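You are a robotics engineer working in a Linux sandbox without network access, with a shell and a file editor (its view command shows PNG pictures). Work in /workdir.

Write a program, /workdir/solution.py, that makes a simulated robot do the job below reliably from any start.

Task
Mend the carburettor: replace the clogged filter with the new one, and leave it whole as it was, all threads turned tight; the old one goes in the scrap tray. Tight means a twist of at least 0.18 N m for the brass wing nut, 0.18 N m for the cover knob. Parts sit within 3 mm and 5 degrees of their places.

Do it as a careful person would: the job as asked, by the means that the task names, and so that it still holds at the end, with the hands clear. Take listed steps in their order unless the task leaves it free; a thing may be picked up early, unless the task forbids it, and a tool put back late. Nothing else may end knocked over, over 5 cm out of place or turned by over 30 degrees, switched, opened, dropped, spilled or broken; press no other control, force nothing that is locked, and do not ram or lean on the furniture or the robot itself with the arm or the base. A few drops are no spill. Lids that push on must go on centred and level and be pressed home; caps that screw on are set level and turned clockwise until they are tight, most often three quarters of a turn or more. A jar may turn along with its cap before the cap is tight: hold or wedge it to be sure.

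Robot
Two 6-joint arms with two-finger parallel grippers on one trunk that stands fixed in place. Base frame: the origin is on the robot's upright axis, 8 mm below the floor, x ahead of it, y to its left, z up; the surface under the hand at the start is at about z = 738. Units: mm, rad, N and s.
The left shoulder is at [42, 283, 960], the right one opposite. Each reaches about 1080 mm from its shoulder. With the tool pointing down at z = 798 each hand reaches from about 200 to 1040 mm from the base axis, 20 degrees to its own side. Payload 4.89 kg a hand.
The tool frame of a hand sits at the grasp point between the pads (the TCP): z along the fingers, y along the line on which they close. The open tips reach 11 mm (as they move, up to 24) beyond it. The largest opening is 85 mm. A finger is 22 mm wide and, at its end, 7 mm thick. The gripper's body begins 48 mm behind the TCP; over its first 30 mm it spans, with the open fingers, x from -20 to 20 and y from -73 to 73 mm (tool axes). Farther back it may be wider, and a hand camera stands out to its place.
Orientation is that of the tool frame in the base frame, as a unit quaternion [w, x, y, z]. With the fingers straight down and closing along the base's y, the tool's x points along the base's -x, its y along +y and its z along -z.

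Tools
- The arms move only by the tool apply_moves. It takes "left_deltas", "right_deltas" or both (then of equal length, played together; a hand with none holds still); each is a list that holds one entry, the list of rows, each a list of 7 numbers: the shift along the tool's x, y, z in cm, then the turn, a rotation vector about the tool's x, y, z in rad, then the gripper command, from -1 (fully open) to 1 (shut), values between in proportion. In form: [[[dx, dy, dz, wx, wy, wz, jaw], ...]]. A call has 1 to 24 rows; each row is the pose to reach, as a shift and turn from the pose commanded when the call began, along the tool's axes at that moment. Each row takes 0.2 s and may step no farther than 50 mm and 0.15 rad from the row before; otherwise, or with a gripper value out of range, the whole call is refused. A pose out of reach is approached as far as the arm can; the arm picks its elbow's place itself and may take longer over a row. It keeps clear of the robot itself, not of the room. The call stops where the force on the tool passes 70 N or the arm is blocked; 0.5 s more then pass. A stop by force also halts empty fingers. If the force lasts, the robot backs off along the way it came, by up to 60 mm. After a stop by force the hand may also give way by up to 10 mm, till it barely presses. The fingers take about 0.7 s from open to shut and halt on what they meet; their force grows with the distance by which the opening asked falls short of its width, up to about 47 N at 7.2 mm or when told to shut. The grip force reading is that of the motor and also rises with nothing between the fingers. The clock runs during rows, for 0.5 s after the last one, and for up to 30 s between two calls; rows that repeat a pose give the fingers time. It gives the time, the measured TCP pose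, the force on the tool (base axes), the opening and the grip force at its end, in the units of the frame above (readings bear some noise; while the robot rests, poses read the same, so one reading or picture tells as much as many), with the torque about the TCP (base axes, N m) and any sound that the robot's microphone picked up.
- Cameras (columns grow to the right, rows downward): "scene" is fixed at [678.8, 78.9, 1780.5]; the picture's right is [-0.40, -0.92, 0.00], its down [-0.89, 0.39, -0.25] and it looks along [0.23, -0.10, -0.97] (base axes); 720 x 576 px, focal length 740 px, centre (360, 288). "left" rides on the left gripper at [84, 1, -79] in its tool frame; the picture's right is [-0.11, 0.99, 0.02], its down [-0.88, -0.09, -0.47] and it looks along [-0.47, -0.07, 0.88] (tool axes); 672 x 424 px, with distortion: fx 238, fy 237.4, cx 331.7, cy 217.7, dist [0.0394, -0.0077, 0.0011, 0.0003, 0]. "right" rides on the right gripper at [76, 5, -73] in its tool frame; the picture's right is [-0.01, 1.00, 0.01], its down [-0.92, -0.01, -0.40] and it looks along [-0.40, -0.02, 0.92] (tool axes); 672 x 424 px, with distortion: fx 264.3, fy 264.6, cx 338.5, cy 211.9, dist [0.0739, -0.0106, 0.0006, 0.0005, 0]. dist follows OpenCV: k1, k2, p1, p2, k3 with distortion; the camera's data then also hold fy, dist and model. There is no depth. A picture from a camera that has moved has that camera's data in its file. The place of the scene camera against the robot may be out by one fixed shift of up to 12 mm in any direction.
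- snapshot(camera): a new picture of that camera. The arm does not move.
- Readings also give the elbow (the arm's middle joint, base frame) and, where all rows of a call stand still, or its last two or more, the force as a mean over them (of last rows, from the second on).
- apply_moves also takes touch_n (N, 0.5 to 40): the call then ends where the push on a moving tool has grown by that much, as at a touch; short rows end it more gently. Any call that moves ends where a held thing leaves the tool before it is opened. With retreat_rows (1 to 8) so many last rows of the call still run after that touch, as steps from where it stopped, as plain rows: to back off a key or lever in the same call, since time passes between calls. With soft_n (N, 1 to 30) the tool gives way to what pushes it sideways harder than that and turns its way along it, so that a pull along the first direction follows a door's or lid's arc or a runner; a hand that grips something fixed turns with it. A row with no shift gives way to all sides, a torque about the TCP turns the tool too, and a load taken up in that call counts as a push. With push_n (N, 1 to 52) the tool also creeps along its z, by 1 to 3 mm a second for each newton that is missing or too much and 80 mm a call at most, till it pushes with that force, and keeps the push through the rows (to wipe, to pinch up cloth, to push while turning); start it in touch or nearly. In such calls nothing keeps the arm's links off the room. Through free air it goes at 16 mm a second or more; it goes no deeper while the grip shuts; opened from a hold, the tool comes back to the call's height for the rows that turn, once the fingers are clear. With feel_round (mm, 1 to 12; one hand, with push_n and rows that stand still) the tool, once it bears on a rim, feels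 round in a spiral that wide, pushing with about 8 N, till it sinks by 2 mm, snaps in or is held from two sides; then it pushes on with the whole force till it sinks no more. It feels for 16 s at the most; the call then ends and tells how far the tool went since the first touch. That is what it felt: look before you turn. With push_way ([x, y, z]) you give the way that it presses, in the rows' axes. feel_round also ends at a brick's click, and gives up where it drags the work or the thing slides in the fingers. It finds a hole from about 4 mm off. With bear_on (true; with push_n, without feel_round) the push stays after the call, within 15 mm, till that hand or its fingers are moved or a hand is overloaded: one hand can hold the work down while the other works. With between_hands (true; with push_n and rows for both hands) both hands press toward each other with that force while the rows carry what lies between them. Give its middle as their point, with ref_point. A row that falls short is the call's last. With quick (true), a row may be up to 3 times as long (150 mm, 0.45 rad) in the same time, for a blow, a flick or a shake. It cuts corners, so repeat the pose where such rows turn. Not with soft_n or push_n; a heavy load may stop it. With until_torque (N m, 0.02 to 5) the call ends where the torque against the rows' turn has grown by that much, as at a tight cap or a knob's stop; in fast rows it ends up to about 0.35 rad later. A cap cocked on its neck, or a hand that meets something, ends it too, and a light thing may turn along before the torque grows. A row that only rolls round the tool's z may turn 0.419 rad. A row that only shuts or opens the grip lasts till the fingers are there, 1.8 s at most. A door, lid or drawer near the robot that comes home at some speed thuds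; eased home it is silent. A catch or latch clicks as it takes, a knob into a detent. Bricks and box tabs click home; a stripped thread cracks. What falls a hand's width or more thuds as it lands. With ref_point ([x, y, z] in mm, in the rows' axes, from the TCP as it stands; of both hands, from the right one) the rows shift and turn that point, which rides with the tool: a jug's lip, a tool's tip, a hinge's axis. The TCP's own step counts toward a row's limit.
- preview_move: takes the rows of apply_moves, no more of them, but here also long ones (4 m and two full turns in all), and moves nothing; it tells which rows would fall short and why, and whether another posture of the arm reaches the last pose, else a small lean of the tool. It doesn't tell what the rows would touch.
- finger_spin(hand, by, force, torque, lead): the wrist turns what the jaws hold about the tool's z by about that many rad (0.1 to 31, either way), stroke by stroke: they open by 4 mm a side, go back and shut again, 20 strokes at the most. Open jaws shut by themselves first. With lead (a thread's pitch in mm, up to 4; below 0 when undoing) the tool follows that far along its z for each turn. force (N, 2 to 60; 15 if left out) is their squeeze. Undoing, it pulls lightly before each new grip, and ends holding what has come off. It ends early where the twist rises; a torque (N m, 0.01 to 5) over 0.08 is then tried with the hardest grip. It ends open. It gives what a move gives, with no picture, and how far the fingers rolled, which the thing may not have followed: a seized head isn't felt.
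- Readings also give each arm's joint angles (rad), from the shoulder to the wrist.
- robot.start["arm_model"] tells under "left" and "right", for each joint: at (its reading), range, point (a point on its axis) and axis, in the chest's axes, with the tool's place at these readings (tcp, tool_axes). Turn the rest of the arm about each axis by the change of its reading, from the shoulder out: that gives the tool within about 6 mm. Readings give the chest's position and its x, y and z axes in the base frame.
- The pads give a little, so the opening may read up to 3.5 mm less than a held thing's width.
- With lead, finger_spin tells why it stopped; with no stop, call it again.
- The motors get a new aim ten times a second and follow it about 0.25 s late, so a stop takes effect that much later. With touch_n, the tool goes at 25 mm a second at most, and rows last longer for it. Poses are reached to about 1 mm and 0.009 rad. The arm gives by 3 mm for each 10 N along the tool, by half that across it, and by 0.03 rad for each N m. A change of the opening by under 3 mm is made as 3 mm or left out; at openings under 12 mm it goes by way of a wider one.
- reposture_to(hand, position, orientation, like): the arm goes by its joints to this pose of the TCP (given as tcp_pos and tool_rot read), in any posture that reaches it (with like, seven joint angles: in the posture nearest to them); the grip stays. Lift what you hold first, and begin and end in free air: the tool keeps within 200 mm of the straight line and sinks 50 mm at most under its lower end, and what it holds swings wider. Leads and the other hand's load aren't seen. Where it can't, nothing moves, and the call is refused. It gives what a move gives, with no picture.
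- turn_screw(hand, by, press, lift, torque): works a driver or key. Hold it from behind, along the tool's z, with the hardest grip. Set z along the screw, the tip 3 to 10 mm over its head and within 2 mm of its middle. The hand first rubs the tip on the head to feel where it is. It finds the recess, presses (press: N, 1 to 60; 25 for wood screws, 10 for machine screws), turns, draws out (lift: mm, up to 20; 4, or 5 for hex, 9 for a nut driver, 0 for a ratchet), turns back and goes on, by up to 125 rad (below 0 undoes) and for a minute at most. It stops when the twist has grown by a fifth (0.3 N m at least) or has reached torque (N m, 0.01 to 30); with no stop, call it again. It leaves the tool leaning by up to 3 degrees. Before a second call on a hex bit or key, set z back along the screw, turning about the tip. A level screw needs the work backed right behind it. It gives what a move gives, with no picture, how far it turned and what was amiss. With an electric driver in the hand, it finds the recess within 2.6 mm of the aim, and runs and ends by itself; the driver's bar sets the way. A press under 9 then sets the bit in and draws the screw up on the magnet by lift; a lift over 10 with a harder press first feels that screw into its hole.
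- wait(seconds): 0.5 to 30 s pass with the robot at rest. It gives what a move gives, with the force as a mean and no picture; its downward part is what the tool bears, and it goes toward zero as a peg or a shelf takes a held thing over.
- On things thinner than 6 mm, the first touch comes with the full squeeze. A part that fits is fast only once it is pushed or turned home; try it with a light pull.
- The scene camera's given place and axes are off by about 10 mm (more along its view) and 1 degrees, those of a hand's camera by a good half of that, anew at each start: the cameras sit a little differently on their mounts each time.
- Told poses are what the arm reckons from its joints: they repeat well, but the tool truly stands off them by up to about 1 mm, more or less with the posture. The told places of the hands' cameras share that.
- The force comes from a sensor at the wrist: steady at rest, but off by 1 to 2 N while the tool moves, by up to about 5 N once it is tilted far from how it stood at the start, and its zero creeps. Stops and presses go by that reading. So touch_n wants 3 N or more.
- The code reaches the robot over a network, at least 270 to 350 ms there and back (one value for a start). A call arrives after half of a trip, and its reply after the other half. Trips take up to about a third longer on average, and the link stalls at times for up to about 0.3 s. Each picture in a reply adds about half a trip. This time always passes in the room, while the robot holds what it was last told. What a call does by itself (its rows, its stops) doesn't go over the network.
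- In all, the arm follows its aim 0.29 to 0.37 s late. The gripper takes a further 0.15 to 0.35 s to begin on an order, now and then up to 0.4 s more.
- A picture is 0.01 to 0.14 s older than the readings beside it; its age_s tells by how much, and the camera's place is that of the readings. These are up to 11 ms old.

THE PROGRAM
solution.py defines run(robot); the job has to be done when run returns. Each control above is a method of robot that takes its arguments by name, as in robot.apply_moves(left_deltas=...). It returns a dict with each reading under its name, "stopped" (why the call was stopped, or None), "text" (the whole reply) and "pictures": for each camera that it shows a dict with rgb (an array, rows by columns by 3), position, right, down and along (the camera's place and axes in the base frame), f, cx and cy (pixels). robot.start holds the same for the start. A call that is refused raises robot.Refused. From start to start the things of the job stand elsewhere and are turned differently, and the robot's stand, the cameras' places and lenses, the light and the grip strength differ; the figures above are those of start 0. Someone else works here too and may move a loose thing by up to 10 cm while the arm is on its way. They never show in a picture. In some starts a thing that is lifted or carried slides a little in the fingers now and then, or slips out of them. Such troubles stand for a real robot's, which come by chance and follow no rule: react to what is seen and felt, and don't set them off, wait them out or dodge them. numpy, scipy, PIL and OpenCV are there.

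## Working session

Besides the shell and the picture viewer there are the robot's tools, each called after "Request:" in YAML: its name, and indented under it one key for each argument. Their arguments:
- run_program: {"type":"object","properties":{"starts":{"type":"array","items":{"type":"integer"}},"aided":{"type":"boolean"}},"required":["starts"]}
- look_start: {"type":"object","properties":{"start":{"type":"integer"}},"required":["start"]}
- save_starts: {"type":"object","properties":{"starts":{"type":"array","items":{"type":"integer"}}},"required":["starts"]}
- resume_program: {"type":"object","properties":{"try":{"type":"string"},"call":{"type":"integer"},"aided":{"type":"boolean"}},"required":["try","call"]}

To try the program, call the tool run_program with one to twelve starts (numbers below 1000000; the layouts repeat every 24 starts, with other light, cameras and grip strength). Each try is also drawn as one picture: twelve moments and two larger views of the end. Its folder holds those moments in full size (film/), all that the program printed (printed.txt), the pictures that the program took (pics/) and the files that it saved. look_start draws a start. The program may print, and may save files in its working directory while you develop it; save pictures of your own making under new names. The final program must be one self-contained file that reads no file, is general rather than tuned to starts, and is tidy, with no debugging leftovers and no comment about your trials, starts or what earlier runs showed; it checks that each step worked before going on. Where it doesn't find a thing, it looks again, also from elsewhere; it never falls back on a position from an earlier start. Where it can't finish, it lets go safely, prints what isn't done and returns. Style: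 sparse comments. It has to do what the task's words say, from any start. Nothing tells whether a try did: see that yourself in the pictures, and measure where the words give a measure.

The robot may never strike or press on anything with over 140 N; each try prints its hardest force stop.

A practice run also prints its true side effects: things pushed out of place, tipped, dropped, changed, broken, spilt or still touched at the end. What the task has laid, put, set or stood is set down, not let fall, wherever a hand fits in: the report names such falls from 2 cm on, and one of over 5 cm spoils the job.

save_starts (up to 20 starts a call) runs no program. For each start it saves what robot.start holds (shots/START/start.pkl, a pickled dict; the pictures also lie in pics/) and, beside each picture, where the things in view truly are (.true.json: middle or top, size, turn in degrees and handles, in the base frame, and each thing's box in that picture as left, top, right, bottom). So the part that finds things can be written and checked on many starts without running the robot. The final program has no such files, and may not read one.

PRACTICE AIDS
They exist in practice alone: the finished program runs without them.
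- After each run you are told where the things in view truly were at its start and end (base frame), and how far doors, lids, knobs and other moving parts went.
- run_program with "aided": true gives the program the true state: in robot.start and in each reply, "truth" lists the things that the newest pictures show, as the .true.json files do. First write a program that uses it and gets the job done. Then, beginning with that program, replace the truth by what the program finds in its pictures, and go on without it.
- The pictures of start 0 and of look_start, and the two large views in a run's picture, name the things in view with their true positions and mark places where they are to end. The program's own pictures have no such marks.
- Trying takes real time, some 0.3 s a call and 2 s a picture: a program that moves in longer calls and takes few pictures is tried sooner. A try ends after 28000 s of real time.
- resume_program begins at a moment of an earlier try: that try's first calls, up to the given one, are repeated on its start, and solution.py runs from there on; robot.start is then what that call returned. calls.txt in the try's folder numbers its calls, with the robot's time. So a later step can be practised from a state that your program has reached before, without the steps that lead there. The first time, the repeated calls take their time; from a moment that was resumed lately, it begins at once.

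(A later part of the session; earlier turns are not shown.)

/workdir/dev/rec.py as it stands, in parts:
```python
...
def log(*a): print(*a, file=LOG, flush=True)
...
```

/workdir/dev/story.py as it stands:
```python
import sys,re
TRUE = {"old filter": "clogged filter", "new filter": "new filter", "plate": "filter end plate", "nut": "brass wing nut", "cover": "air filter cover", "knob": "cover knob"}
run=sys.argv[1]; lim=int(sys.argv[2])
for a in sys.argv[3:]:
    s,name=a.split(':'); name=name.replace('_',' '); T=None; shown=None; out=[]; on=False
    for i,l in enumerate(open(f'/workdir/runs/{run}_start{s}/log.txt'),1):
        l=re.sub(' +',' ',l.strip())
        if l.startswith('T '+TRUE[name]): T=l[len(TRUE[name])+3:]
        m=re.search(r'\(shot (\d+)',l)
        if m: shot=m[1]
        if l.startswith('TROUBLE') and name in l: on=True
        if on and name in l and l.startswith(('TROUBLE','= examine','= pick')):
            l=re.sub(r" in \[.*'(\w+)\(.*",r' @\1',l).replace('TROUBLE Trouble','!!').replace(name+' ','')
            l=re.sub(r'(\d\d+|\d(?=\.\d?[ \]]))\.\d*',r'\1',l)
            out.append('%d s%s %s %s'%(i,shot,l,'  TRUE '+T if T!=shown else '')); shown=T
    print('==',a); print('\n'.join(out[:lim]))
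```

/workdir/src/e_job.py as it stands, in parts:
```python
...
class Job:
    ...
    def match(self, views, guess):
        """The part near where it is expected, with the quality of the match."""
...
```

```bash
cd /workdir && python dev/story.py 034 12 235:nut 243:cover | cut -c1-170; grep -h "= label_bearing" runs/034_start{233,234,242}/log.txt | tr '\n' ' '
```

```text
== 235:nut
337 s40 !! the slipped out of the fingers @park   TRUE [784, 44, 727] yaw -162 tilt 96 [715, 740]
473 s43 = examine([788 -79 895]) (<[781 52 729] tilt 1.70 yaw 0.34> 0.67) 
586 s46 = examine([782 48 728]) (<[789 -56 742] tilt 1.58 yaw 1.26> 0.45) 
600 s49 !! the is not to be found @search 
737 s52 = examine([788 -79 895]) (<[781 52 729] tilt 1.68 yaw 0.36> 0.65) 
851 s55 = examine([782 48 729 ]) (<[791 -51 742] tilt 1.56 yaw 0.98> 0.41) 
865 s58 !! the is not to be found @search 
978 s61 = examine([788 -79 895]) (<[781 52 729] tilt 1.72 yaw 0.34> 0.66) 
1092 s64 = examine([782 48 729 ]) (<[788 -58 741] tilt 1.60 yaw 1.30> 0.48) 
1216 s70 = examine([798 -51 741]) (<[781 52 728] tilt 1.71 yaw 0.29> 0.70) 
1354 s73 = examine([782 48 728]) (<[788 -58 741] tilt 1.59 yaw 1.28> 0.50) 
1359 s73 !! no hand gets at the @pick 
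== 243:cover
402 s38 !! the slipped out of the fingers @park   TRUE [589, 186, 779] yaw -126 tilt 120 [715, 844]
449 s41 = examine([759 -5.92 952]) (<[771 -35 785] tilt 0.01 yaw -0.00> 0.00)   TRUE [560, 209, 774] yaw -135 tilt 88 [725, 823]
521 s47 = examine([576 216 742]) (<[530 238 773 ] tilt 1.54 yaw -0.78> 0.58) 
1957 s130 = examine([560 209 774 ]) (<[530 238 772] tilt 1.54 yaw -0.78> 0.63) 
1971 s130 = pick(cover) left 
1975 s130 !! the slipped out of the fingers @park 
2022 s133 = examine([560 209 914]) (<[573 217 742] tilt 0.02 yaw 0.00> 0.00) 
2035 s136 !! the is not to be found @search 
2082 s139 = examine([560 209 914]) (<[567 209 730] tilt 0.01 yaw 0.00> 0.00) 
2095 s142 !! the is not to be found @search 
2142 s145 = examine([560 209 914]) (<[575 225 734] tilt 0.01 yaw 0.00> 0.00) 
2155 s148 !! the is not to be found @search 
= label_bearing 1.59 = label_bearing 1.96 = label_bearing 1.58 = label_bearing 1.59 = label_bearing 2.30 = label_bearing 1.60 = label_bearing 1.59 = label_bearing 1.74 = label_bearing 1.61 
```

```bash
cd /workdir && sed -n '185,193p;405,450p;515,530p' runs/034_start230/log.txt | sed -E 's/ +/ /g' | cut -c1-235; grep -n "refine.*base" runs/034_start230/log.txt | head -24
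```

```text
> take_off(cover)
>> pick(cover)
>>> approach(left cover None)
 #117 t245 l n3 [ 0. 0. -112.19 0. 0. 0. -0.18] p [712.7, 97.1, 904.7] q6 2.704 F [0.5, 0.5, -0.3] M [-0.07, 0.06, -0.03] g 50.0 0.0 
 #118 t247 l n5 [ 50.34 -166.23 -3.17 0.03 0.35 -0.15 -0.52] p [860.1, 188.8, 907.4] q6 2.672 F [0.2, -0.6, 0.7] M [0.09, 0.01, 0.0] g 64.0 0.1 
 #119 snap left approach(left cover None) locate(left cover) (shot 30)
 refine (<base [864. 186.5 726.9] tilt 0.00 yaw 2.01> 0.96)
= match((v30) <cover [864. 186.5 777.5] tilt 0.00 yaw 0.00>) (<cover [864.1 186.8 777.6] tilt 0.00 yaw -0.00> 0.34)
TROUBLE Trouble the cover is not where it was in ['take_off(cover)', 'pick(cover)', 'approach(left cover None)', 'locate(left cover)']
> take_off(nut)
>> unscrew(nut)
>>> approach(left nut)
 #177 t391 r n2 [ 0. 0. -67.4 0. 0. 0. -1. ] p [744.3, -144.2, 904.6] q6 -2.103 F [0.2, 0.2, -1.2] M [-0.01, 0.04, -0.01] g 85.2 0.0 
 #178 t394 r n11 [ 2.11 396.47 -135.71 0. 0. 0.52 -1. ] p [450.0, -410.2, 1039.9] q6 -2.107 F [0.3, 0.3, -0.2] M [-0.03, 0.06, 0.01] g 85.2 0.0 
 #179 t397 l n13 [-280.17 -377.98 135.71 0. 0. 0.44 -0.04] p [863.7, 186.3, 904.0] q6 0.126 F [0.6, 0.4, 0.3] M [-0.07, 0.07, -0.02] g 44.4 0.0 
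 #180 snap left approach(left nut) locate(left nut) (shot 45)
 refine (<base [864.6 185.8 726.9] tilt 0.00 yaw 2.01> 0.71)
= match((v45) <nut [864.6 185.8 835.9] tilt 0.00 yaw 0.00>) (<nut [864.6 186.8 836.8] tilt 0.00 yaw 2.48> 0.80)
= locate(left nut) <nut [864.6 186.8 836.8] tilt 0.00 yaw 2.48>
 #181 t400 l n6 [-0.52 0.24 0. 0. 0. 0.66 -0.04] p [864.3, 186.9, 905.0] q6 -0.538 F [0.5, 0.6, 0.4] M [-0.08, 0.07, -0.02] g 44.4 0.1 
 #182 t403 l n1 [ 0. 0. 38.28 0. 0. 0. -0.04] {'touch_n': 6} p [864.3, 187.0, 865.8] q6 -0.536 F [0.7, 0.1, 0.6] M [-0.03, 0.08, 0.01] g 44.4 0.1 
 #183 t404 l n1 [-0.34 -0. 1.78 0. 0. -0. -0.04] p [864.4, 187.1, 864.9] q6 -0.536 F [0.6, 0.0, 0.4] M [-0.01, 0.06, -0.01] g 44.4 0.1 
 #184 snap left approach(left nut) locate(left nut) (shot 46)
 refine (<base [864.1 186.6 726.9] tilt 0.00 yaw 2.01> 0.83)
= match((v46) <nut [864.1 186.6 836.8] tilt 0.00 yaw 0.00>) (<nut [864.4 186.9 837.2] tilt 0.00 yaw 2.46> 0.80)
= locate(left nut) <nut [864.4 186.9 837.2] tilt 0.00 yaw 2.46>
= approach(left nut) <nut [864.4 186.9 837.2] tilt 0.00 yaw 2.46>
= steadying(right) ([662.6 195.54 889.17] [783.58 211.34 761.92] 3.27 0.95)
 #185 t407 r n3 [ 0. 0. 0. 0. 0. -0.59 1. ] p [450.2, -410.2, 1040.3] q6 -2.69 F [0.0, 0.3, -0.5] M [-0.03, 0.01, 0.01] g 0.0 51.1 
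 #186 t412 r n17 [-270.1 -582.16 150.83 0.43 0.88 -0.83 1. ] p [662.5, 195.5, 888.4] q6 -2.726 F [-1.3, 1.0, -1.5] M [-0.07, -0.33, -0.13] g 0.0 51.0 
 #187 t414 r n5 [-24.4 0. 167.45 -0. 0. 0. 1. ] p [783.9, 210.0, 771.1] q6 -2.796 F [-1.4, 0.7, -1.8] M [-0.03, -0.35, -0.08] g 0.0 51.2 
 #188 t416 r n6 [-14.64 0. 10.47 -0. -0. 0. 1. ] {'touch_n': 5} p [783.9, 210.0, 760.2] q6 -2.798 F [-0.8, 0.9, -0.2] M [-0.04, -0.25, -0.06] g 0.0 51.0 ["stopped in row 6 (right hand): the force on the tool changed by as much as was a
 #189 t418 r n6 [ 0. 0. 0. -0. 0. 0. 1.] {'push_n': 20, 'push_way': [-0.8134155047893736, -0.0, 0.5816830894638835], 'bear_on': True} p [783.4, 209.8, 759.8] q6 -2.8 F [-2.88, -1.64, 15.69] M [-0.07, -0.46, -0.11] g 0.0 54.3 
 #190 t421 l n2 [ 0. 0. 0. 0. 0. 0. -0.04] p [864.7, 186.6, 864.7] q6 -0.536 F [0.68, 0.22, 0.12] M [-0.03, 0.11, -0.01] g 44.4 0.1 
 #191 snap left unscrew(nut) locate(left nut) (shot 47)
 refine (<base [864.3 186.6 726.9] tilt 0.00 yaw 2.01> 0.69)
= match((v47) <nut [864.3 186.6 837.2] tilt 0.00 yaw 0.00>) (<nut [864.6 186.8 837. ] tilt 0.00 yaw 2.35> 0.79)
= locate(left nut) <nut [864.6 186.8 837. ] tilt 0.00 yaw 2.35>
 #192 t427 l n16 [ 0. 0. -0.34 -0. -0. -2.11 1. ] p [864.5, 187.2, 864.5] q6 1.576 F [-3.3, 1.0, -0.2] M [-0.05, 0.09, -0.04] g 15.2 63.7 
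 T brass wing nut [864, 186, 845] yaw -98 tilt 0 [837, 853]
 #193 t430 l n9 [ 0. 0. 0. 0. 0. 3.14 -0.04] p [864.9, 187.2, 864.9] q6 -1.573 F [0.6, 0.2, 0.4] M [-0.05, 0.06, -0.02] g 44.8 0.0 
 #194 t434 l n9 [ 0. 0. -0.5 0. 0. -3.14 1. ] p [864.4, 187.4, 865.1] q6 1.569 F [-2.2, 1.3, 0.2] M [0.02, 0.03, -0.04] g 15.2 63.9 
 T brass wing nut [864, 186, 846] yaw 82 tilt 0 [838, 854]
 #195 t437 l n9 [ 0. 0. 0. 0. 0. 3.14 -0.04] p [864.4, 186.9, 864.7] q6 -1.569 F [0.8, 0.4, 0.4] M [-0.07, 0.1, -0.03] g 44.8 0.0 
 #196 t440 l n9 [ 0. 0. -0.5 -0. -0. -3.14 1. ] p [864.4, 187.4, 865.4] q6 1.576 F [-2.9, 1.6, 0.5] M [-0.04, 0.11, -0.06] g 15.2 63.2 
 T brass wing nut [864, 186, 846] yaw -98 tilt 0 [838, 854]
 #197 t444 l n9 [ 0. 0. 0. 0. 0. 3.14 -0.04] p [864.1, 186.6, 865.2] q6 -1.574 F [0.8, 0.5, 0.4] M [-0.09, 0.1, -0.02] g 43.6 0.1 
 #198 snap left unscrew(nut) locate(left nut) (shot 48)
 refine (<base [864.5 186.9 726.9] tilt 0.00 yaw 2.01> 0.74)
= match((v48) <nut [864.5 186.9 838.3] tilt 0.00 yaw 0.00>) (<nut [864.5 186.9 839. ] tilt 0.00 yaw 1.41> 0.73)
= locate(left nut) <nut [864.5 186.9 839. ] tilt 0.00 yaw 1.41>
 #199 t445 l n1 [ 0.35 0.37 -0.96 0. 0. 0.04 -0.04] p [865.3, 187.0, 866.6] q6 -1.607 F [0.6, -0.1, -0.2] M [0.01, 0.08, -0.03] g 43.6 0.1 
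 #200 t449 l n9 [ 0. 0. -0.51 0. 0. -3.18 1. ] p [864.3, 187.6, 867.3] q6 1.574 F [-2.5, 0.5, 1.1] M [-0.03, 0.14, -0.05] g 14.8 63.4 
 T brass wing nut [864, 186, 847] yaw 84 tilt 0 [839, 855]
 #201 t452 l n9 [ 0. 0. 0. 0. 0. 3.14 -0.04] p [865.4, 187.1, 867.4] q6 -1.571 F [0.7, 0.3, 0.1] M [-0.06, 0.07, -0.02] g 44.4 0.0 
= match((v54) <nut [864.6 186.9 844.5] tilt 0.00 yaw 0.00>) (<nut [864.2 186.9 844.4] tilt 0.00 yaw 1.08> 0.77)
= locate(left nut) <nut [864.2 186.9 844.4] tilt 0.00 yaw 1.08>
 #240 t536 l n4 [ 1.24 0.56 0.37 0. -0. 0.37 -0.04] p [864.8, 187.2, 871.2] q6 -1.943 F [0.5, 0.3, 0.7] M [-0.05, 0.06, -0.03] g 44.4 0.0 
 #241 t540 l n10 [ 0. 0. -0.56 0. 0. -3.51 1. ] p [867.5, 194.0, 872.5] q6 1.504 F [6.7, 16.8, 0.5] M [0.12, 0.13, -2.14] g 15.9 63.2 
 T mower carburettor [867, 193, 797] yaw 102 tilt 0 [725, 868]
 T filter end plate [868, 193, 831] yaw 102 tilt 0 [827, 835]
 T brass wing nut [867, 193, 852] yaw -130 tilt 0 [844, 860]
 T clogged filter [868, 193, 801] yaw 102 tilt 0 [776, 827]
 #242 t542 l n1 [0. 0. 0. 0. 0. 0. 1.] p [867.4, 194.0, 872.5] q6 1.506 F [6.54, 16.83, 0.39] M [0.15, 0.07, -2.13] g 15.9 63.5 
 #243 t543 l n3 [-0.06 -0.01 -5. -0. 0. 0. 1. ] {'touch_n': 3.5} p [867.1, 191.7, 873.0] q6 1.513 F [1.9, -2.3, 1.1] M [-0.17, 0.03, -0.02] g 14.0 63.8 ["stopped in row 3 (left hand): the force on the tool changed by as much as was ask
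 T mower carburettor [867, 191, 797] yaw 99 tilt 0 [725, 868]
 T filter end plate [867, 191, 831] yaw 100 tilt 0 [827, 835]
 T brass wing nut [867, 192, 852] yaw -120 tilt 2 [843, 861]
 T clogged filter [867, 191, 801] yaw 100 tilt 0 [776, 827]
 #244 t544 l n1 [ 0.01 0. 0.5 -0. 0. 0. 1. ] p [867.2, 191.8, 872.9] q6 1.513 F [2.0, -3.3, 0.8] M [-0.19, 0.03, -0.01] g 14.0 63.1 
 T brass wing nut [867, 192, 852] yaw -120 tilt 1 [843, 861]
99:  refine (<base [864.4 186.  726.9] tilt 0.00 yaw 2.01> 0.83)
105:  refine (<base [864.2 186.  726.9] tilt 0.00 yaw 2.01> 0.76)
117:  refine (<base [864.4 186.3 726.9] tilt 0.00 yaw 2.01> 0.83)
133:  refine (<base [864.  186.4 726.9] tilt 0.00 yaw 2.01> 0.89)
144:  refine (<base [864.3 186.5 726.9] tilt 0.00 yaw 2.01> 0.86)
154:  refine (<base [864.4 186.2 726.9] tilt 0.00 yaw 2.01> 0.86)
191:  refine (<base [864.  186.5 726.9] tilt 0.00 yaw 2.01> 0.96)
205:  refine (<base [864.6 185.8 726.9] tilt 0.00 yaw 2.01> 0.77)
257:  refine (<base [864.1 186.2 726.9] tilt 0.00 yaw 2.01> 0.98)
263:  refine (<base [864.1 186.6 726.9] tilt 0.00 yaw 2.01> 1.00)
412:  refine (<base [864.6 185.8 726.9] tilt 0.00 yaw 2.01> 0.71)
419:  refine (<base [864.1 186.6 726.9] tilt 0.00 yaw 2.01> 0.83)
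431:  refine (<base [864.3 186.6 726.9] tilt 0.00 yaw 2.01> 0.69)
444:  refine (<base [864.5 186.9 726.9] tilt 0.00 yaw 2.01> 0.74)
458:  refine (<base [864.4 186.9 726.9] tilt 0.00 yaw 2.01> 0.72)
469:  refine (<base [864.6 187.  726.9] tilt 0.00 yaw 2.01> 0.71)
480:  refine (<base [864.5 186.8 726.9] tilt 0.00 yaw 2.01> 0.74)
490:  refine (<base [864.6 187.1 726.9] tilt 0.00 yaw 2.01> 0.71)
501:  refine (<base [864.5 186.4 726.9] tilt 0.00 yaw 2.01> 0.73)
514:  refine (<base [864.6 186.9 726.9] tilt 0.00 yaw 2.01> 0.72)
535:  refine (<base [864.5 187.9 726.9] tilt 0.00 yaw 2.02> 0.17)
536:  refine (<base [868.3 190.7 726.9] tilt 0.00 yaw 1.73> 0.62)
537:  refine (<base [868.4 193.9 726.9] tilt 0.00 yaw 1.81> 0.23)
538:  refine (<base [770.9 127.  726.9] tilt 0.00 yaw 1.92> 0.23)
```

```bash
cd /workdir && sed -n '451,590p' runs/034_start230/log.txt | grep -vE "refine|= match|snap|T filter|T clog" | sed -E 's/ +/ /g; s/\["stopped.*/STOP/; s/T brass wing//; s/-?0\. /0 /g' | cut -c1-150
```

```text
 #202 t456 l n9 [ 0 0 -0.5 0 0 -3.14 1. ] p [864.4, 187.3, 867.6] q6 1.574 F [-2.6, 1.4, 1.2] M [0.05, 0.12, -0.05] g 14.8 63.7 
  nut [864, 186, 848] yaw -95 tilt 0 [840, 856]
 #203 t459 l n9 [ 0 0 0 0 0 3.14 -0.04] p [865.0, 187.0, 868.0] q6 -1.567 F [0.4, 0.0, 0.5] M [-0.02, 0.05, -0.03] g 44.4 0.1 
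 #204 t463 l n9 [ 0 0 -0.5 0 0 -3.14 1. ] p [864.2, 186.8, 868.7] q6 1.571 F [-2.1, 1.5, 1.5] M [-0.07, 0.14, -0.05] g 14.8 63.7 
  nut [864, 186, 848] yaw 84 tilt 0 [840, 856]
 #205 t466 l n9 [ 0 0 0 0 0 3.14 -0.04] p [864.1, 187.6, 867.6] q6 -1.574 F [0.9, 0.1, 0.3] M [-0.03, 0.11, -0.02] g 44.4 0.0 
= locate(left nut) <nut [864.5 186.9 841. ] tilt 0.00 yaw 1.48>
 #207 t468 l n1 [-0.67 0.36 -0.61 0 0 -0.04 -0.04] p [865.9, 186.9, 868.9] q6 -1.536 F [0.5, 0.1, 0.5] M [-0.04, 0.05, -0.02] g 44.4 0.0 
 #208 t472 l n9 [ 0 0 -0.49 0 0 -3.11 1. ] p [864.3, 187.4, 869.4] q6 1.581 F [-2.7, 3.3, 1.3] M [0.01, 0.18, -0.06] g 14.8 63.6 
  nut [864, 186, 849] yaw -97 tilt 0 [841, 857]
 #209 t476 l n9 [ 0 0 0 0 0 3.14 -0.04] p [864.9, 186.0, 868.9] q6 -1.566 F [0.5, -0.1, 0.1] M [0.0, 0.06, -0.03] g 44.4 0.1 
 #210 t480 l n9 [ 0 0 -0.5 0 0 -3.14 1. ] p [864.5, 187.2, 869.9] q6 1.574 F [-2.9, 3.3, 1.0] M [0.01, 0.09, -0.05] g 14.8 64.5 
  nut [864, 186, 850] yaw 83 tilt 0 [841, 858]
 #211 t484 l n9 [ 0 0 0 0 0 3.14 -0.04] p [865.7, 186.4, 869.8] q6 -1.566 F [0.4, -0.2, 0.0] M [0.02, 0.02, -0.03] g 44.4 0.0 
= locate(left nut) <nut [864.7 187. 842.3] tilt 0.00 yaw 1.46>
 #213 t485 l n1 [ 0.42 -1.19 0.37 0 0 -0.02 -0.04] p [864.4, 187.4, 868.9] q6 -1.555 F [0.3, 0.0, 0.3] M [-0.01, 0.02, -0.02] g 44.4 0.1 
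 #214 t489 l n9 [ 0 0 -0.5 0 0 -3.13 1. ] p [864.3, 187.3, 870.1] q6 1.576 F [2.9, 1.2, 2.4] M [-0.06, 0.09, -0.06] g 14.8 64.0 
  nut [864, 186, 850] yaw -98 tilt 0 [842, 858]
 #215 t490 l n1 [0 0 0 0 0 0 1.] p [864.3, 187.3, 870.1] q6 1.578 F [2.78, 0.98, 2.35] M [-0.05, 0.09, -0.05] g 14.8 63.2 
 #216 t492 l n3 [ 0 0 -5. 0 0 0 1.] {'touch_n': 3.5} p [864.2, 187.3, 870.1] q6 1.583 F [3.8, 0.7, 0.2] M [-0.04, 0.01, -0.05] g 14.8 63.7 STOP
 #217 t493 l n1 [0 0 0.33 0 0 0 1. ] p [864.2, 187.3, 870.1] q6 1.583 F [3.3, 1.0, 1.9] M [-0.05, -0.01, -0.05] g 14.8 63.9 
 #218 t496 l n9 [ 0 0 0 0 0 3.14 -0.04] p [864.3, 187.0, 870.3] q6 -1.567 F [0.6, -0.3, 1.0] M [0.03, 0.05, -0.03] g 44.4 0.0 
= locate(left nut) <nut [864.5 186.8 842.8] tilt 0.00 yaw 1.55>
 #220 t501 l n9 [ 0 0 -0.5 0 0 -3.14 1. ] p [864.4, 187.5, 870.6] q6 1.564 F [2.7, 1.1, 1.5] M [-0.02, 0.11, -0.06] g 15.2 63.0 
  nut [864, 186, 851] yaw 82 tilt 0 [843, 859]
 #221 t502 l n1 [0 0 0 0 0 0 1.] p [864.4, 187.5, 870.6] q6 1.564 F [2.54, 1.16, 1.56] M [-0.05, 0.06, -0.03] g 15.2 63.4 
 #222 t503 l n3 [ 0 0 -5. 0 0 0 1.] {'touch_n': 3.5} p [864.4, 187.5, 870.6] q6 1.564 F [3.5, 0.7, -0.1] M [-0.01, 0.03, -0.03] g 15.2 63.1 STOP
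 #223 t504 l n1 [0 0 0.33 0 0 0 1. ] p [864.4, 187.5, 870.6] q6 1.564 F [2.9, 1.2, 1.3] M [-0.06, 0.01, -0.03] g 15.2 63.7 
 #224 t508 l n9 [ 0 0 0 0 0 3.14 -0.04] p [863.8, 187.0, 870.0] q6 -1.571 F [0.4, 0.3, 0.8] M [-0.07, 0.04, -0.02] g 44.4 0.0 
= locate(left nut) <nut [864.8 187.1 843.5] tilt 0.00 yaw 1.44>
 #226 t510 l n1 [ 0.19 0.8 -0.67 0 0 0 -0.04] p [865.0, 186.5, 871.4] q6 -1.578 F [0.6, 0.4, 0.7] M [-0.09, 0.06, -0.03] g 44.4 0.1 
 #227 t513 l n9 [ 0 0 -0.5 0 0 -3.15 1. ] p [864.2, 186.7, 871.5] q6 1.564 F [-0.6, -2.1, 0.0] M [-0.05, 0.28, -0.05] g 14.8 63.8 
  nut [864, 186, 851] yaw -98 tilt 0 [843, 860]
 #228 t514 l n1 [0 0 0 0 0 0 1.] p [864.2, 186.7, 871.6] q6 1.567 F [-0.68, -1.9, 0.37] M [-0.07, 0.23, -0.05] g 14.8 63.9 
 #229 t516 l n3 [ 0 0 -5. 0 0 0 1.] {'touch_n': 3.5} p [864.3, 186.7, 871.6] q6 1.567 F [-2.3, 0.4, 0.4] M [-0.03, 0.19, -0.04] g 14.8 63.7 STOP
 #230 t517 l n1 [0 0 0.16 0 0 0 1. ] p [864.3, 186.7, 871.6] q6 1.567 F [-2.1, -1.6, 0.2] M [-0.07, 0.21, -0.04] g 14.8 63.4 
 #231 t520 l n9 [ 0 0 0 0 0 3.14 -0.04] p [865.2, 187.5, 871.6] q6 -1.574 F [0.5, 0.5, 0.4] M [-0.08, 0.05, -0.03] g 44.4 0.1 
= locate(left nut) <nut [864.5 186.4 844. ] tilt 0.00 yaw 1.50>
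 #233 t522 l n1 [-1.19 -0.56 0.41 0 0 -0.06 -0.04] p [864.4, 186.4, 870.6] q6 -1.506 F [0.8, 0.5, 0.7] M [-0.09, 0.11, -0.02] g 44.4 0.1 
 #234 t526 l n9 [ 0 0 -0.49 0 0 -3.08 1. ] p [864.5, 187.8, 871.6] q6 1.574 F [1.0, 6.0, 1.8] M [0.01, 0.14, -0.03] g 14.8 64.1 
  nut [864, 186, 852] yaw 79 tilt 1 [844, 860]
 #235 t527 l n1 [0 0 0 0 0 0 1.] p [864.5, 187.7, 871.6] q6 1.578 F [0.77, 5.74, 1.8] M [0.04, 0.11, -0.04] g 14.8 64.2 
 #236 t529 l n3 [ 0 0 -5. 0 0 0 1.] {'touch_n': 3.5} p [864.3, 186.4, 874.7] q6 1.58 F [0.2, 1.5, 0.4] M [-0.08, 0.09, -0.02] g 14.8 63.1 STOP
  nut [864, 184, 855] yaw 79 tilt 1 [847, 863]
 #237 t530 l n1 [0 0 3.18 0 0 0 1. ] p [864.4, 186.6, 874.7] q6 1.566 F [0.1, 2.0, 4.6] M [-0.08, 0.09, -0.03] g 14.8 63.7 
 #238 t534 l n9 [ 0 0 0 0 0 3.14 -0.04] p [863.9, 185.7, 871.9] q6 -1.573 F [0.6, 0.2, 0.3] M [-0.05, 0.08, -0.01] g 44.4 0.0 
  nut [864, 186, 852] yaw 62 tilt 0 [844, 860]
= locate(left nut) <nut [864.2 186.9 844.4] tilt 0.00 yaw 1.08>
 #240 t536 l n4 [ 1.24 0.56 0.37 0 0 0.37 -0.04] p [864.8, 187.2, 871.2] q6 -1.943 F [0.5, 0.3, 0.7] M [-0.05, 0.06, -0.03] g 44.4 0.0 
 #241 t540 l n10 [ 0 0 -0.56 0 0 -3.51 1. ] p [867.5, 194.0, 872.5] q6 1.504 F [6.7, 16.8, 0.5] M [0.12, 0.13, -2.14] g 15.9 63.2 
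 T mower carburettor [867, 193, 797] yaw 102 tilt 0 [725, 868]
  nut [867, 193, 852] yaw -130 tilt 0 [844, 860]
 #242 t542 l n1 [0 0 0 0 0 0 1.] p [867.4, 194.0, 872.5] q6 1.506 F [6.54, 16.83, 0.39] M [0.15, 0.07, -2.13] g 15.9 63.5 
 #243 t543 l n3 [-0.06 -0.01 -5. 0 0 0 1. ] {'touch_n': 3.5} p [867.1, 191.7, 873.0] q6 1.513 F [1.9, -2.3, 1.1] M [-0.17, 0.03, -0.02] g 14.0 63.8 ST
 T mower carburettor [867, 191, 797] yaw 99 tilt 0 [725, 868]
  nut [867, 192, 852] yaw -120 tilt 2 [843, 861]
 #244 t544 l n1 [ 0.01 0 0.5 0 0 0 1. ] p [867.2, 191.8, 872.9] q6 1.513 F [2.0, -3.3, 0.8] M [-0.19, 0.03, -0.01] g 14.0 63.1 
  nut [867, 192, 852] yaw -120 tilt 1 [843, 861]
 #245 t548 l n9 [ 0 0 0 0 0 3.14 -0.04] p [867.0, 193.6, 872.1] q6 -1.635 F [0.8, 0.4, 0.2] M [-0.05, 0.11, -0.03] g 44.4 0.0 
 T mower carburettor [868, 191, 797] yaw 99 tilt 0 [725, 868]
  nut [867, 191, 852] yaw -120 tilt 0 [844, 860]
= locate(left nut) <nut [867.7 190.9 842.9] tilt 0.00 yaw 1.07>
 #247 t552 l n3 [-2.61 1.77 1.98 0 -0.01 0.32 -0.04] p [868.0, 190.6, 870.2] q6 -1.958 F [0.5, 0.3, 0.3] M [-0.08, 0.05, -0.02] g 44.4 0.0 
  nut [867, 192, 852] yaw -120 tilt 0 [844, 860]
 #248 t556 l n10 [ 0 0 -0.56 0 0 -3.53 1. ] p [868.3, 193.0, 870.8] q6 1.569 F [0.4, 5.6, 0.5] M [0.12, 0.11, -0.02] g 15.2 63.9 
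  nut [868, 191, 853] yaw 82 tilt 1 [844, 861]
 #249 t558 l n1 [0 0 0 0 0 0 1.] p [868.3, 193.0, 870.7] q6 1.571 F [0.29, 5.93, 0.23] M [0.09, 0.11, -0.03] g 15.2 63.8 
  nut [868, 191, 852] yaw 82 tilt 1 [844, 861]
 #250 t559 l n3 [ 0 0 -5. 0 0 0 1.] {'touch_n': 3.5} p [868.6, 191.8, 874.4] q6 1.573 F [0.1, 2.6, 0.4] M [-0.09, 0.13, -0.04] g 15.2 63.4 STOP
  nut [868, 189, 856] yaw 82 tilt 0 [848, 864]
 #251 t561 l n1 [0 0 3.34 0 0 0 1. ] p [868.2, 191.6, 873.1] q6 1.573 F [0.1, 4.2, 4.0] M [-0.04, 0.14, -0.02] g 15.2 63.5 
  nut [868, 189, 855] yaw 82 tilt 1 [847, 863]
 #252 t565 l n9 [ 0 0 0 0 0 3.14 -0.04] p [868.0, 191.0, 870.7] q6 -1.571 F [1.1, 0.5, 0.7] M [-0.08, 0.14, -0.01] g 44.0 0.0 
  nut [868, 191, 852] yaw 117 tilt 0 [844, 860]
= locate(left nut) <nut [869.2 191.9 844.4] tilt 0.00 yaw 2.04>
 #254 t567 l n5 [ 1.04 0.56 -0.83 0 0 -0.59 -0.04] p [869.0, 191.9, 871.6] q6 -0.981 F [0.5, 0.4, 0.5] M [-0.06, 0.07, -0.03] g 44.0 0.0 
 #255 t571 l n8 [ 0 0 -0.41 0 0 -2.55 1. ] p [868.9, 192.4, 872.1] q6 1.571 F [-0.2, 1.9, 1.2] M [0.05, 0.19, -0.03] g 14.8 63.5 
  nut [868, 191, 852] yaw -97 tilt 0 [844, 860]
 #256 t572 l n1 [0 0 0 0 0 0 1.] p [868.9, 192.3, 872.1] q6 1.574 F [-0.58, 3.41, 1.46] M [0.07, 0.18, -0.03] g 14.8 64.0 
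 #257 t574 l n3 [ 0 0 -5. 0 0 0 1.] {'touch_n': 3.5} p [868.5, 191.5, 877.4] q6 1.571 F [0.9, 0.1, 0.3] M [-0.04, 0.12, -0.03] g 14.8 63.7 
  nut [868, 190, 857] yaw -97 tilt 0 [849, 865]
 #258 t575 r n1 [ 8.26 -0.03 -5.63 0 0 0 1. ] p [782.0, 210.1, 748.2] q6 -2.801 F [-9.7, -4.0, 5.7] M [0.01, -0.37, -0.16] g 0.0 51.6 
 T mower carburettor [869, 191, 797] yaw 99 tilt 0 [725, 868]
 #259 t577 r n5 [ 45.72 -0.56 -179.59 0 0 0 1. ] p [665.3, 196.4, 886.4] q6 -2.73 F [-1.2, 0.8, -1.8] M [-0.05, -0.33, -0.09] g 0.0 51.4 
  nut [869, 190, 856] yaw -97 tilt 0 [848, 864]
 #260 t582 r n17 [ -45.64 572.76 -327.92 -0.43 -0.88 0.83 1. ] p [448.5, -409.4, 1040.2] q6 -2.704 F [0.1, 0.8, -0.3] M [-0.12, 0.03, 0.01] g 0.0 50.8
 #261 t584 l n1 [ 0 0 -27.23 0 0 0 1. ] {'touch_n': 9} p [869.3, 191.7, 904.1] q6 1.571 F [0.7, 0.4, 0.2] M [-0.09, 0.08, -0.04] g 14.8 63.7 
  nut [869, 190, 884] yaw -97 tilt 0 [876, 892]
= unscrew(nut) left
>> park(left)
= parking((left right) 90) [762. 0 726.9]
 #262 t585 l n1 [ 0 0 -7.14 0 0 0 1. ] p [869.2, 191.7, 911.3] q6 1.571 F [0.7, 0.5, -0.4] M [-0.11, 0.1, -0.03] g 14.8 63.7 
  nut [869, 190, 891] yaw -97 tilt 0 [883, 899]
 #263 t587 l n6 [202.99 83.96 0 0 0 0.26 1. ] p [762.2, -0.6, 910.7] q6 1.573 F [0.8, 1.4, 0.0] M [-0.21, 0.13, -0.03] g 14.8 64.0 
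  nut [762, -2, 890] yaw -112 tilt 1 [882, 898]
 #264 t589 l n4 [ 0 0 127.41 0 0 0 1. ] p [762.8, -0.6, 783.4] q6 1.573 F [0.9, 0.2, 0.6] M [-0.06, 0.13, 0.0] g 14.8 63.9 
  nut [762, -2, 763] yaw -112 tilt 1 [755, 771]
 #265 t592 l n12 [ 0 0 39.12 0 0 0 1. ] {'touch_n': 3.5} p [763.1, -0.7, 753.7] q6 1.573 F [0.8, 0.0, 1.5] M [-0.02, 0.17, -0.01] g 14.8 63.7 STOP
  nut [762, -2, 733] yaw -112 tilt 0 [725, 742]
= lower(left 726.90) -0.58
 #266 t594 l n1 [ 0 0 0 0 0 0 -0.04] p [763.0, -0.6, 753.7] q6 1.573 F [1.18, -0.01, 0.85] M [-0.04, 0.12, -0.02] g 44.4 0.1 
 #267 t595 l n1 [ 0 0 -40 0 0 0 -0.04] p [762.8, -0.4, 793.8] q6 1.573 F [1.1, 0.4, 0.0] M [-0.08, 0.14, -0.04] g 44.4 0.0 
= locate(left nut) <nut [762.6 -1.4 726.7] tilt 0.00 yaw -1.95>
> take_off(plate)
```

```bash
cd /workdir && python - <<'EOF'
import re,glob,numpy as np,collections
R=collections.defaultdict(list); Q=collections.defaultdict(list); M=collections.defaultdict(list)
for d in sorted(glob.glob('runs/02[6-9]_*/log.txt')+glob.glob('runs/03[2-4]_*/log.txt')):
    name=None; last={}; n=0
    for l in open(d):
        m=re.match(r'>+ unscrew\((\w+)',l)
        if m: name=m[1]; n=0
        if l.startswith(('= unscrew','TROUBLE')): name=None
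        m=re.match(r'= match\(\(v\d+\) <([a-z ]+) \[.*> ([\d.]+)\)$',l)
        if m: Q[m[1]].append(float(m[2]))
        m=re.match(r' +#\d+ t\d+ (\w) +n(\d+) \[(.*?)\] (.*?) ?p (\[.*?\]).* M (\[.*?\])',l)
        if m:
            z=eval(m[5])[2]; row=np.array(m[3].split(),float)
            if name and "3.5" in m[4] and abs(row[2]+5)<0.1: R[name,'stopped' in l].append(round(z-last[m[1]],1))
            if name and row[5]<-1 and abs(row[2])>0.1 and abs(row[2])<2: M[name,min(n,2)].append(eval(m[6])[2]); n+=1
            last[m[1]]=z
for k,v in R.items(): print(k,sorted(collections.Counter(np.round(np.array(v)*2)/2).items()).__repr__().replace('np.float64',''))
for k,v in Q.items(): v=np.array(v); print(k,len(v),np.percentile(v[v>0.2],[0,1,5,50]).round(2))
for k,v in M.items(): print(k,len(v),np.sort(v)[:5])
EOF
python dev/story.py 034 8 230:nut | cut -c1-150; grep -E "draw_out|way_out" runs/034_start230/log.txt | head -3; sed -n 1596,1609p runs/034_start230/log.txt | sed -E 's/ +/ /g' | cut -c1-200
```

```text
('knob', True) [((0.0), 155)]
('knob', False) [((3.5), 1), ((4.0), 6), ((4.5), 23), ((5.0), 44), ((5.5), 9), ((6.0), 1)]
('nut', True) [((0.0), 121), ((0.5), 1), ((3.0), 2), ((3.5), 2)]
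('nut', False) [((3.0), 1), ((4.0), 9), ((4.5), 23), ((5.0), 33), ((5.5), 7)]
knob 1110 [0.29 0.36 0.73 0.93]
cover 434 [0.3  0.38 0.59 0.74]
nut 1348 [0.25 0.51 0.64 0.78]
plate 502 [0.23 0.26 0.49 0.7 ]
old filter 277 [0.24 0.28 0.43 0.72]
new filter 268 [0.25 0.46 0.61 0.73]
('knob', 0) 84 [-0.07 -0.06 -0.05 -0.05 -0.05]
('knob', 1) 84 [-0.07 -0.06 -0.06 -0.06 -0.05]
('knob', 2) 526 [-0.07 -0.07 -0.07 -0.07 -0.06]
('nut', 0) 72 [-0.06 -0.06 -0.06 -0.06 -0.05]
('nut', 1) 72 [-0.07 -0.06 -0.05 -0.05 -0.05]
('nut', 2) 728 [-2.14 -0.08 -0.07 -0.07 -0.07]
== 230:nut
1084 s99 !! the slipped out of the fingers @put_on   TRUE [733, 94, 732] yaw -45 tilt 96 [719, 745]
1220 s102 = examine([845 141 907]) (<[729 88 735] tilt 1.81 yaw 2.37> 0.59) 
1332 s105 = examine([732 91 734]) (<[728 89 734] tilt 1.66 yaw 2.34> 0.49) 
1458 s111 = examine([738 90 734]) (<[876 156 805 ] tilt 1.63 yaw -0.33> 0.57) 
1593 s114 = examine([872 158 804]) (<[728 88 738] tilt 2.01 yaw 2.39> 0.53) 
1609 s114 !! no hand gets at the @pick   TRUE [738, 92, 732] yaw -45 tilt 96 [719, 745]
1726 s117 = examine([731 91 736]) (<[732 86 734] tilt 1.69 yaw 2.37> 0.55) 
1740 s117 !! no hand gets at the @pick   TRUE [738, 91, 732] yaw -43 tilt 96 [719, 745]
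>>>>> draw_out(<nut [728.9  88.3 738.3] tilt 2.01 yaw 2.39>)
>>>>> draw_out(<nut [732.2  86.1 734.8] tilt 1.69 yaw 2.37>)
>>>>> draw_out(<nut [733.4  85.3 734.8] tilt 1.64 yaw 2.40>)
>>> fetch(nut [869.5 190.91 869.29])
>>>> pick(nut)
>>>>> draw_out(<nut [728.9 88.3 738.3] tilt 2.01 yaw 2.39>)
= parking((left right)) [762. -3. 726.9]
 #521 t1147 l n6 [ 0. 0. 0. 0. 0. 2.1 -1. ] p [872.0, 159.1, 903.7] q6 0.002 F [0.1, -0.2, -0.4] M [0.0, 0.01, -0.03] g 84.8 0.0 
 #522 t1148 l n4 [129.6 -87.6 0. 0. 0. 0.13 1. ] p [730.8, 91.5, 904.1] q6 0.0 F [0.4, 0.1, -0.1] M [-0.05, 0.07, -0.02] g 0.0 51.9 
 #523 t1150 l n3 [ 0. 0. 104.8 0. 0. 0. 1. ] p [731.5, 91.3, 799.8] q6 -0.002 F [0.7, 0.0, 0.1] M [-0.04, 0.09, -0.03] g 0.0 50.9 
 #524 t1154 l n12 [ 0. 0. 35. 0. 0. -0. 1.] {'touch_n': 3.5} p [732.2, 91.3, 767.9] q6 -0.002 F [0.2, -0.6, 0.6] M [0.03, -0.01, -0.02] g 0.0 51.2 ["stopped in row 12 (left hand): the force on the too
 T brass wing nut [734, 94, 732] yaw -45 tilt 96 [719, 745]
 T cover knob [706, 93, 735] yaw -89 tilt 1 [725, 744]
 #525 t1158 l n18 [-55.06 -23.84 0. 0. 0. 0. 1. ] {'push_n': 4, 'push_way': [-0.0, -0.0, 1.0]} p [777.7, 53.8, 750.2] q6 0.03 F [-1.81, 1.73, 4.78] M [-0.1, 0.1, -0.02] g 0.0 51.1 
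 T brass wing nut [738, 92, 732] yaw -45 tilt 96 [719, 745]
 T cover knob [708, 92, 734] yaw -89 tilt 0 [725, 744]
TROUBLE Trouble no hand gets at the nut in ['put_back(nut)', 'put_on(nut)', 'fetch(nut [869.5 190.91 869.29])', 'pick(nut)']
```

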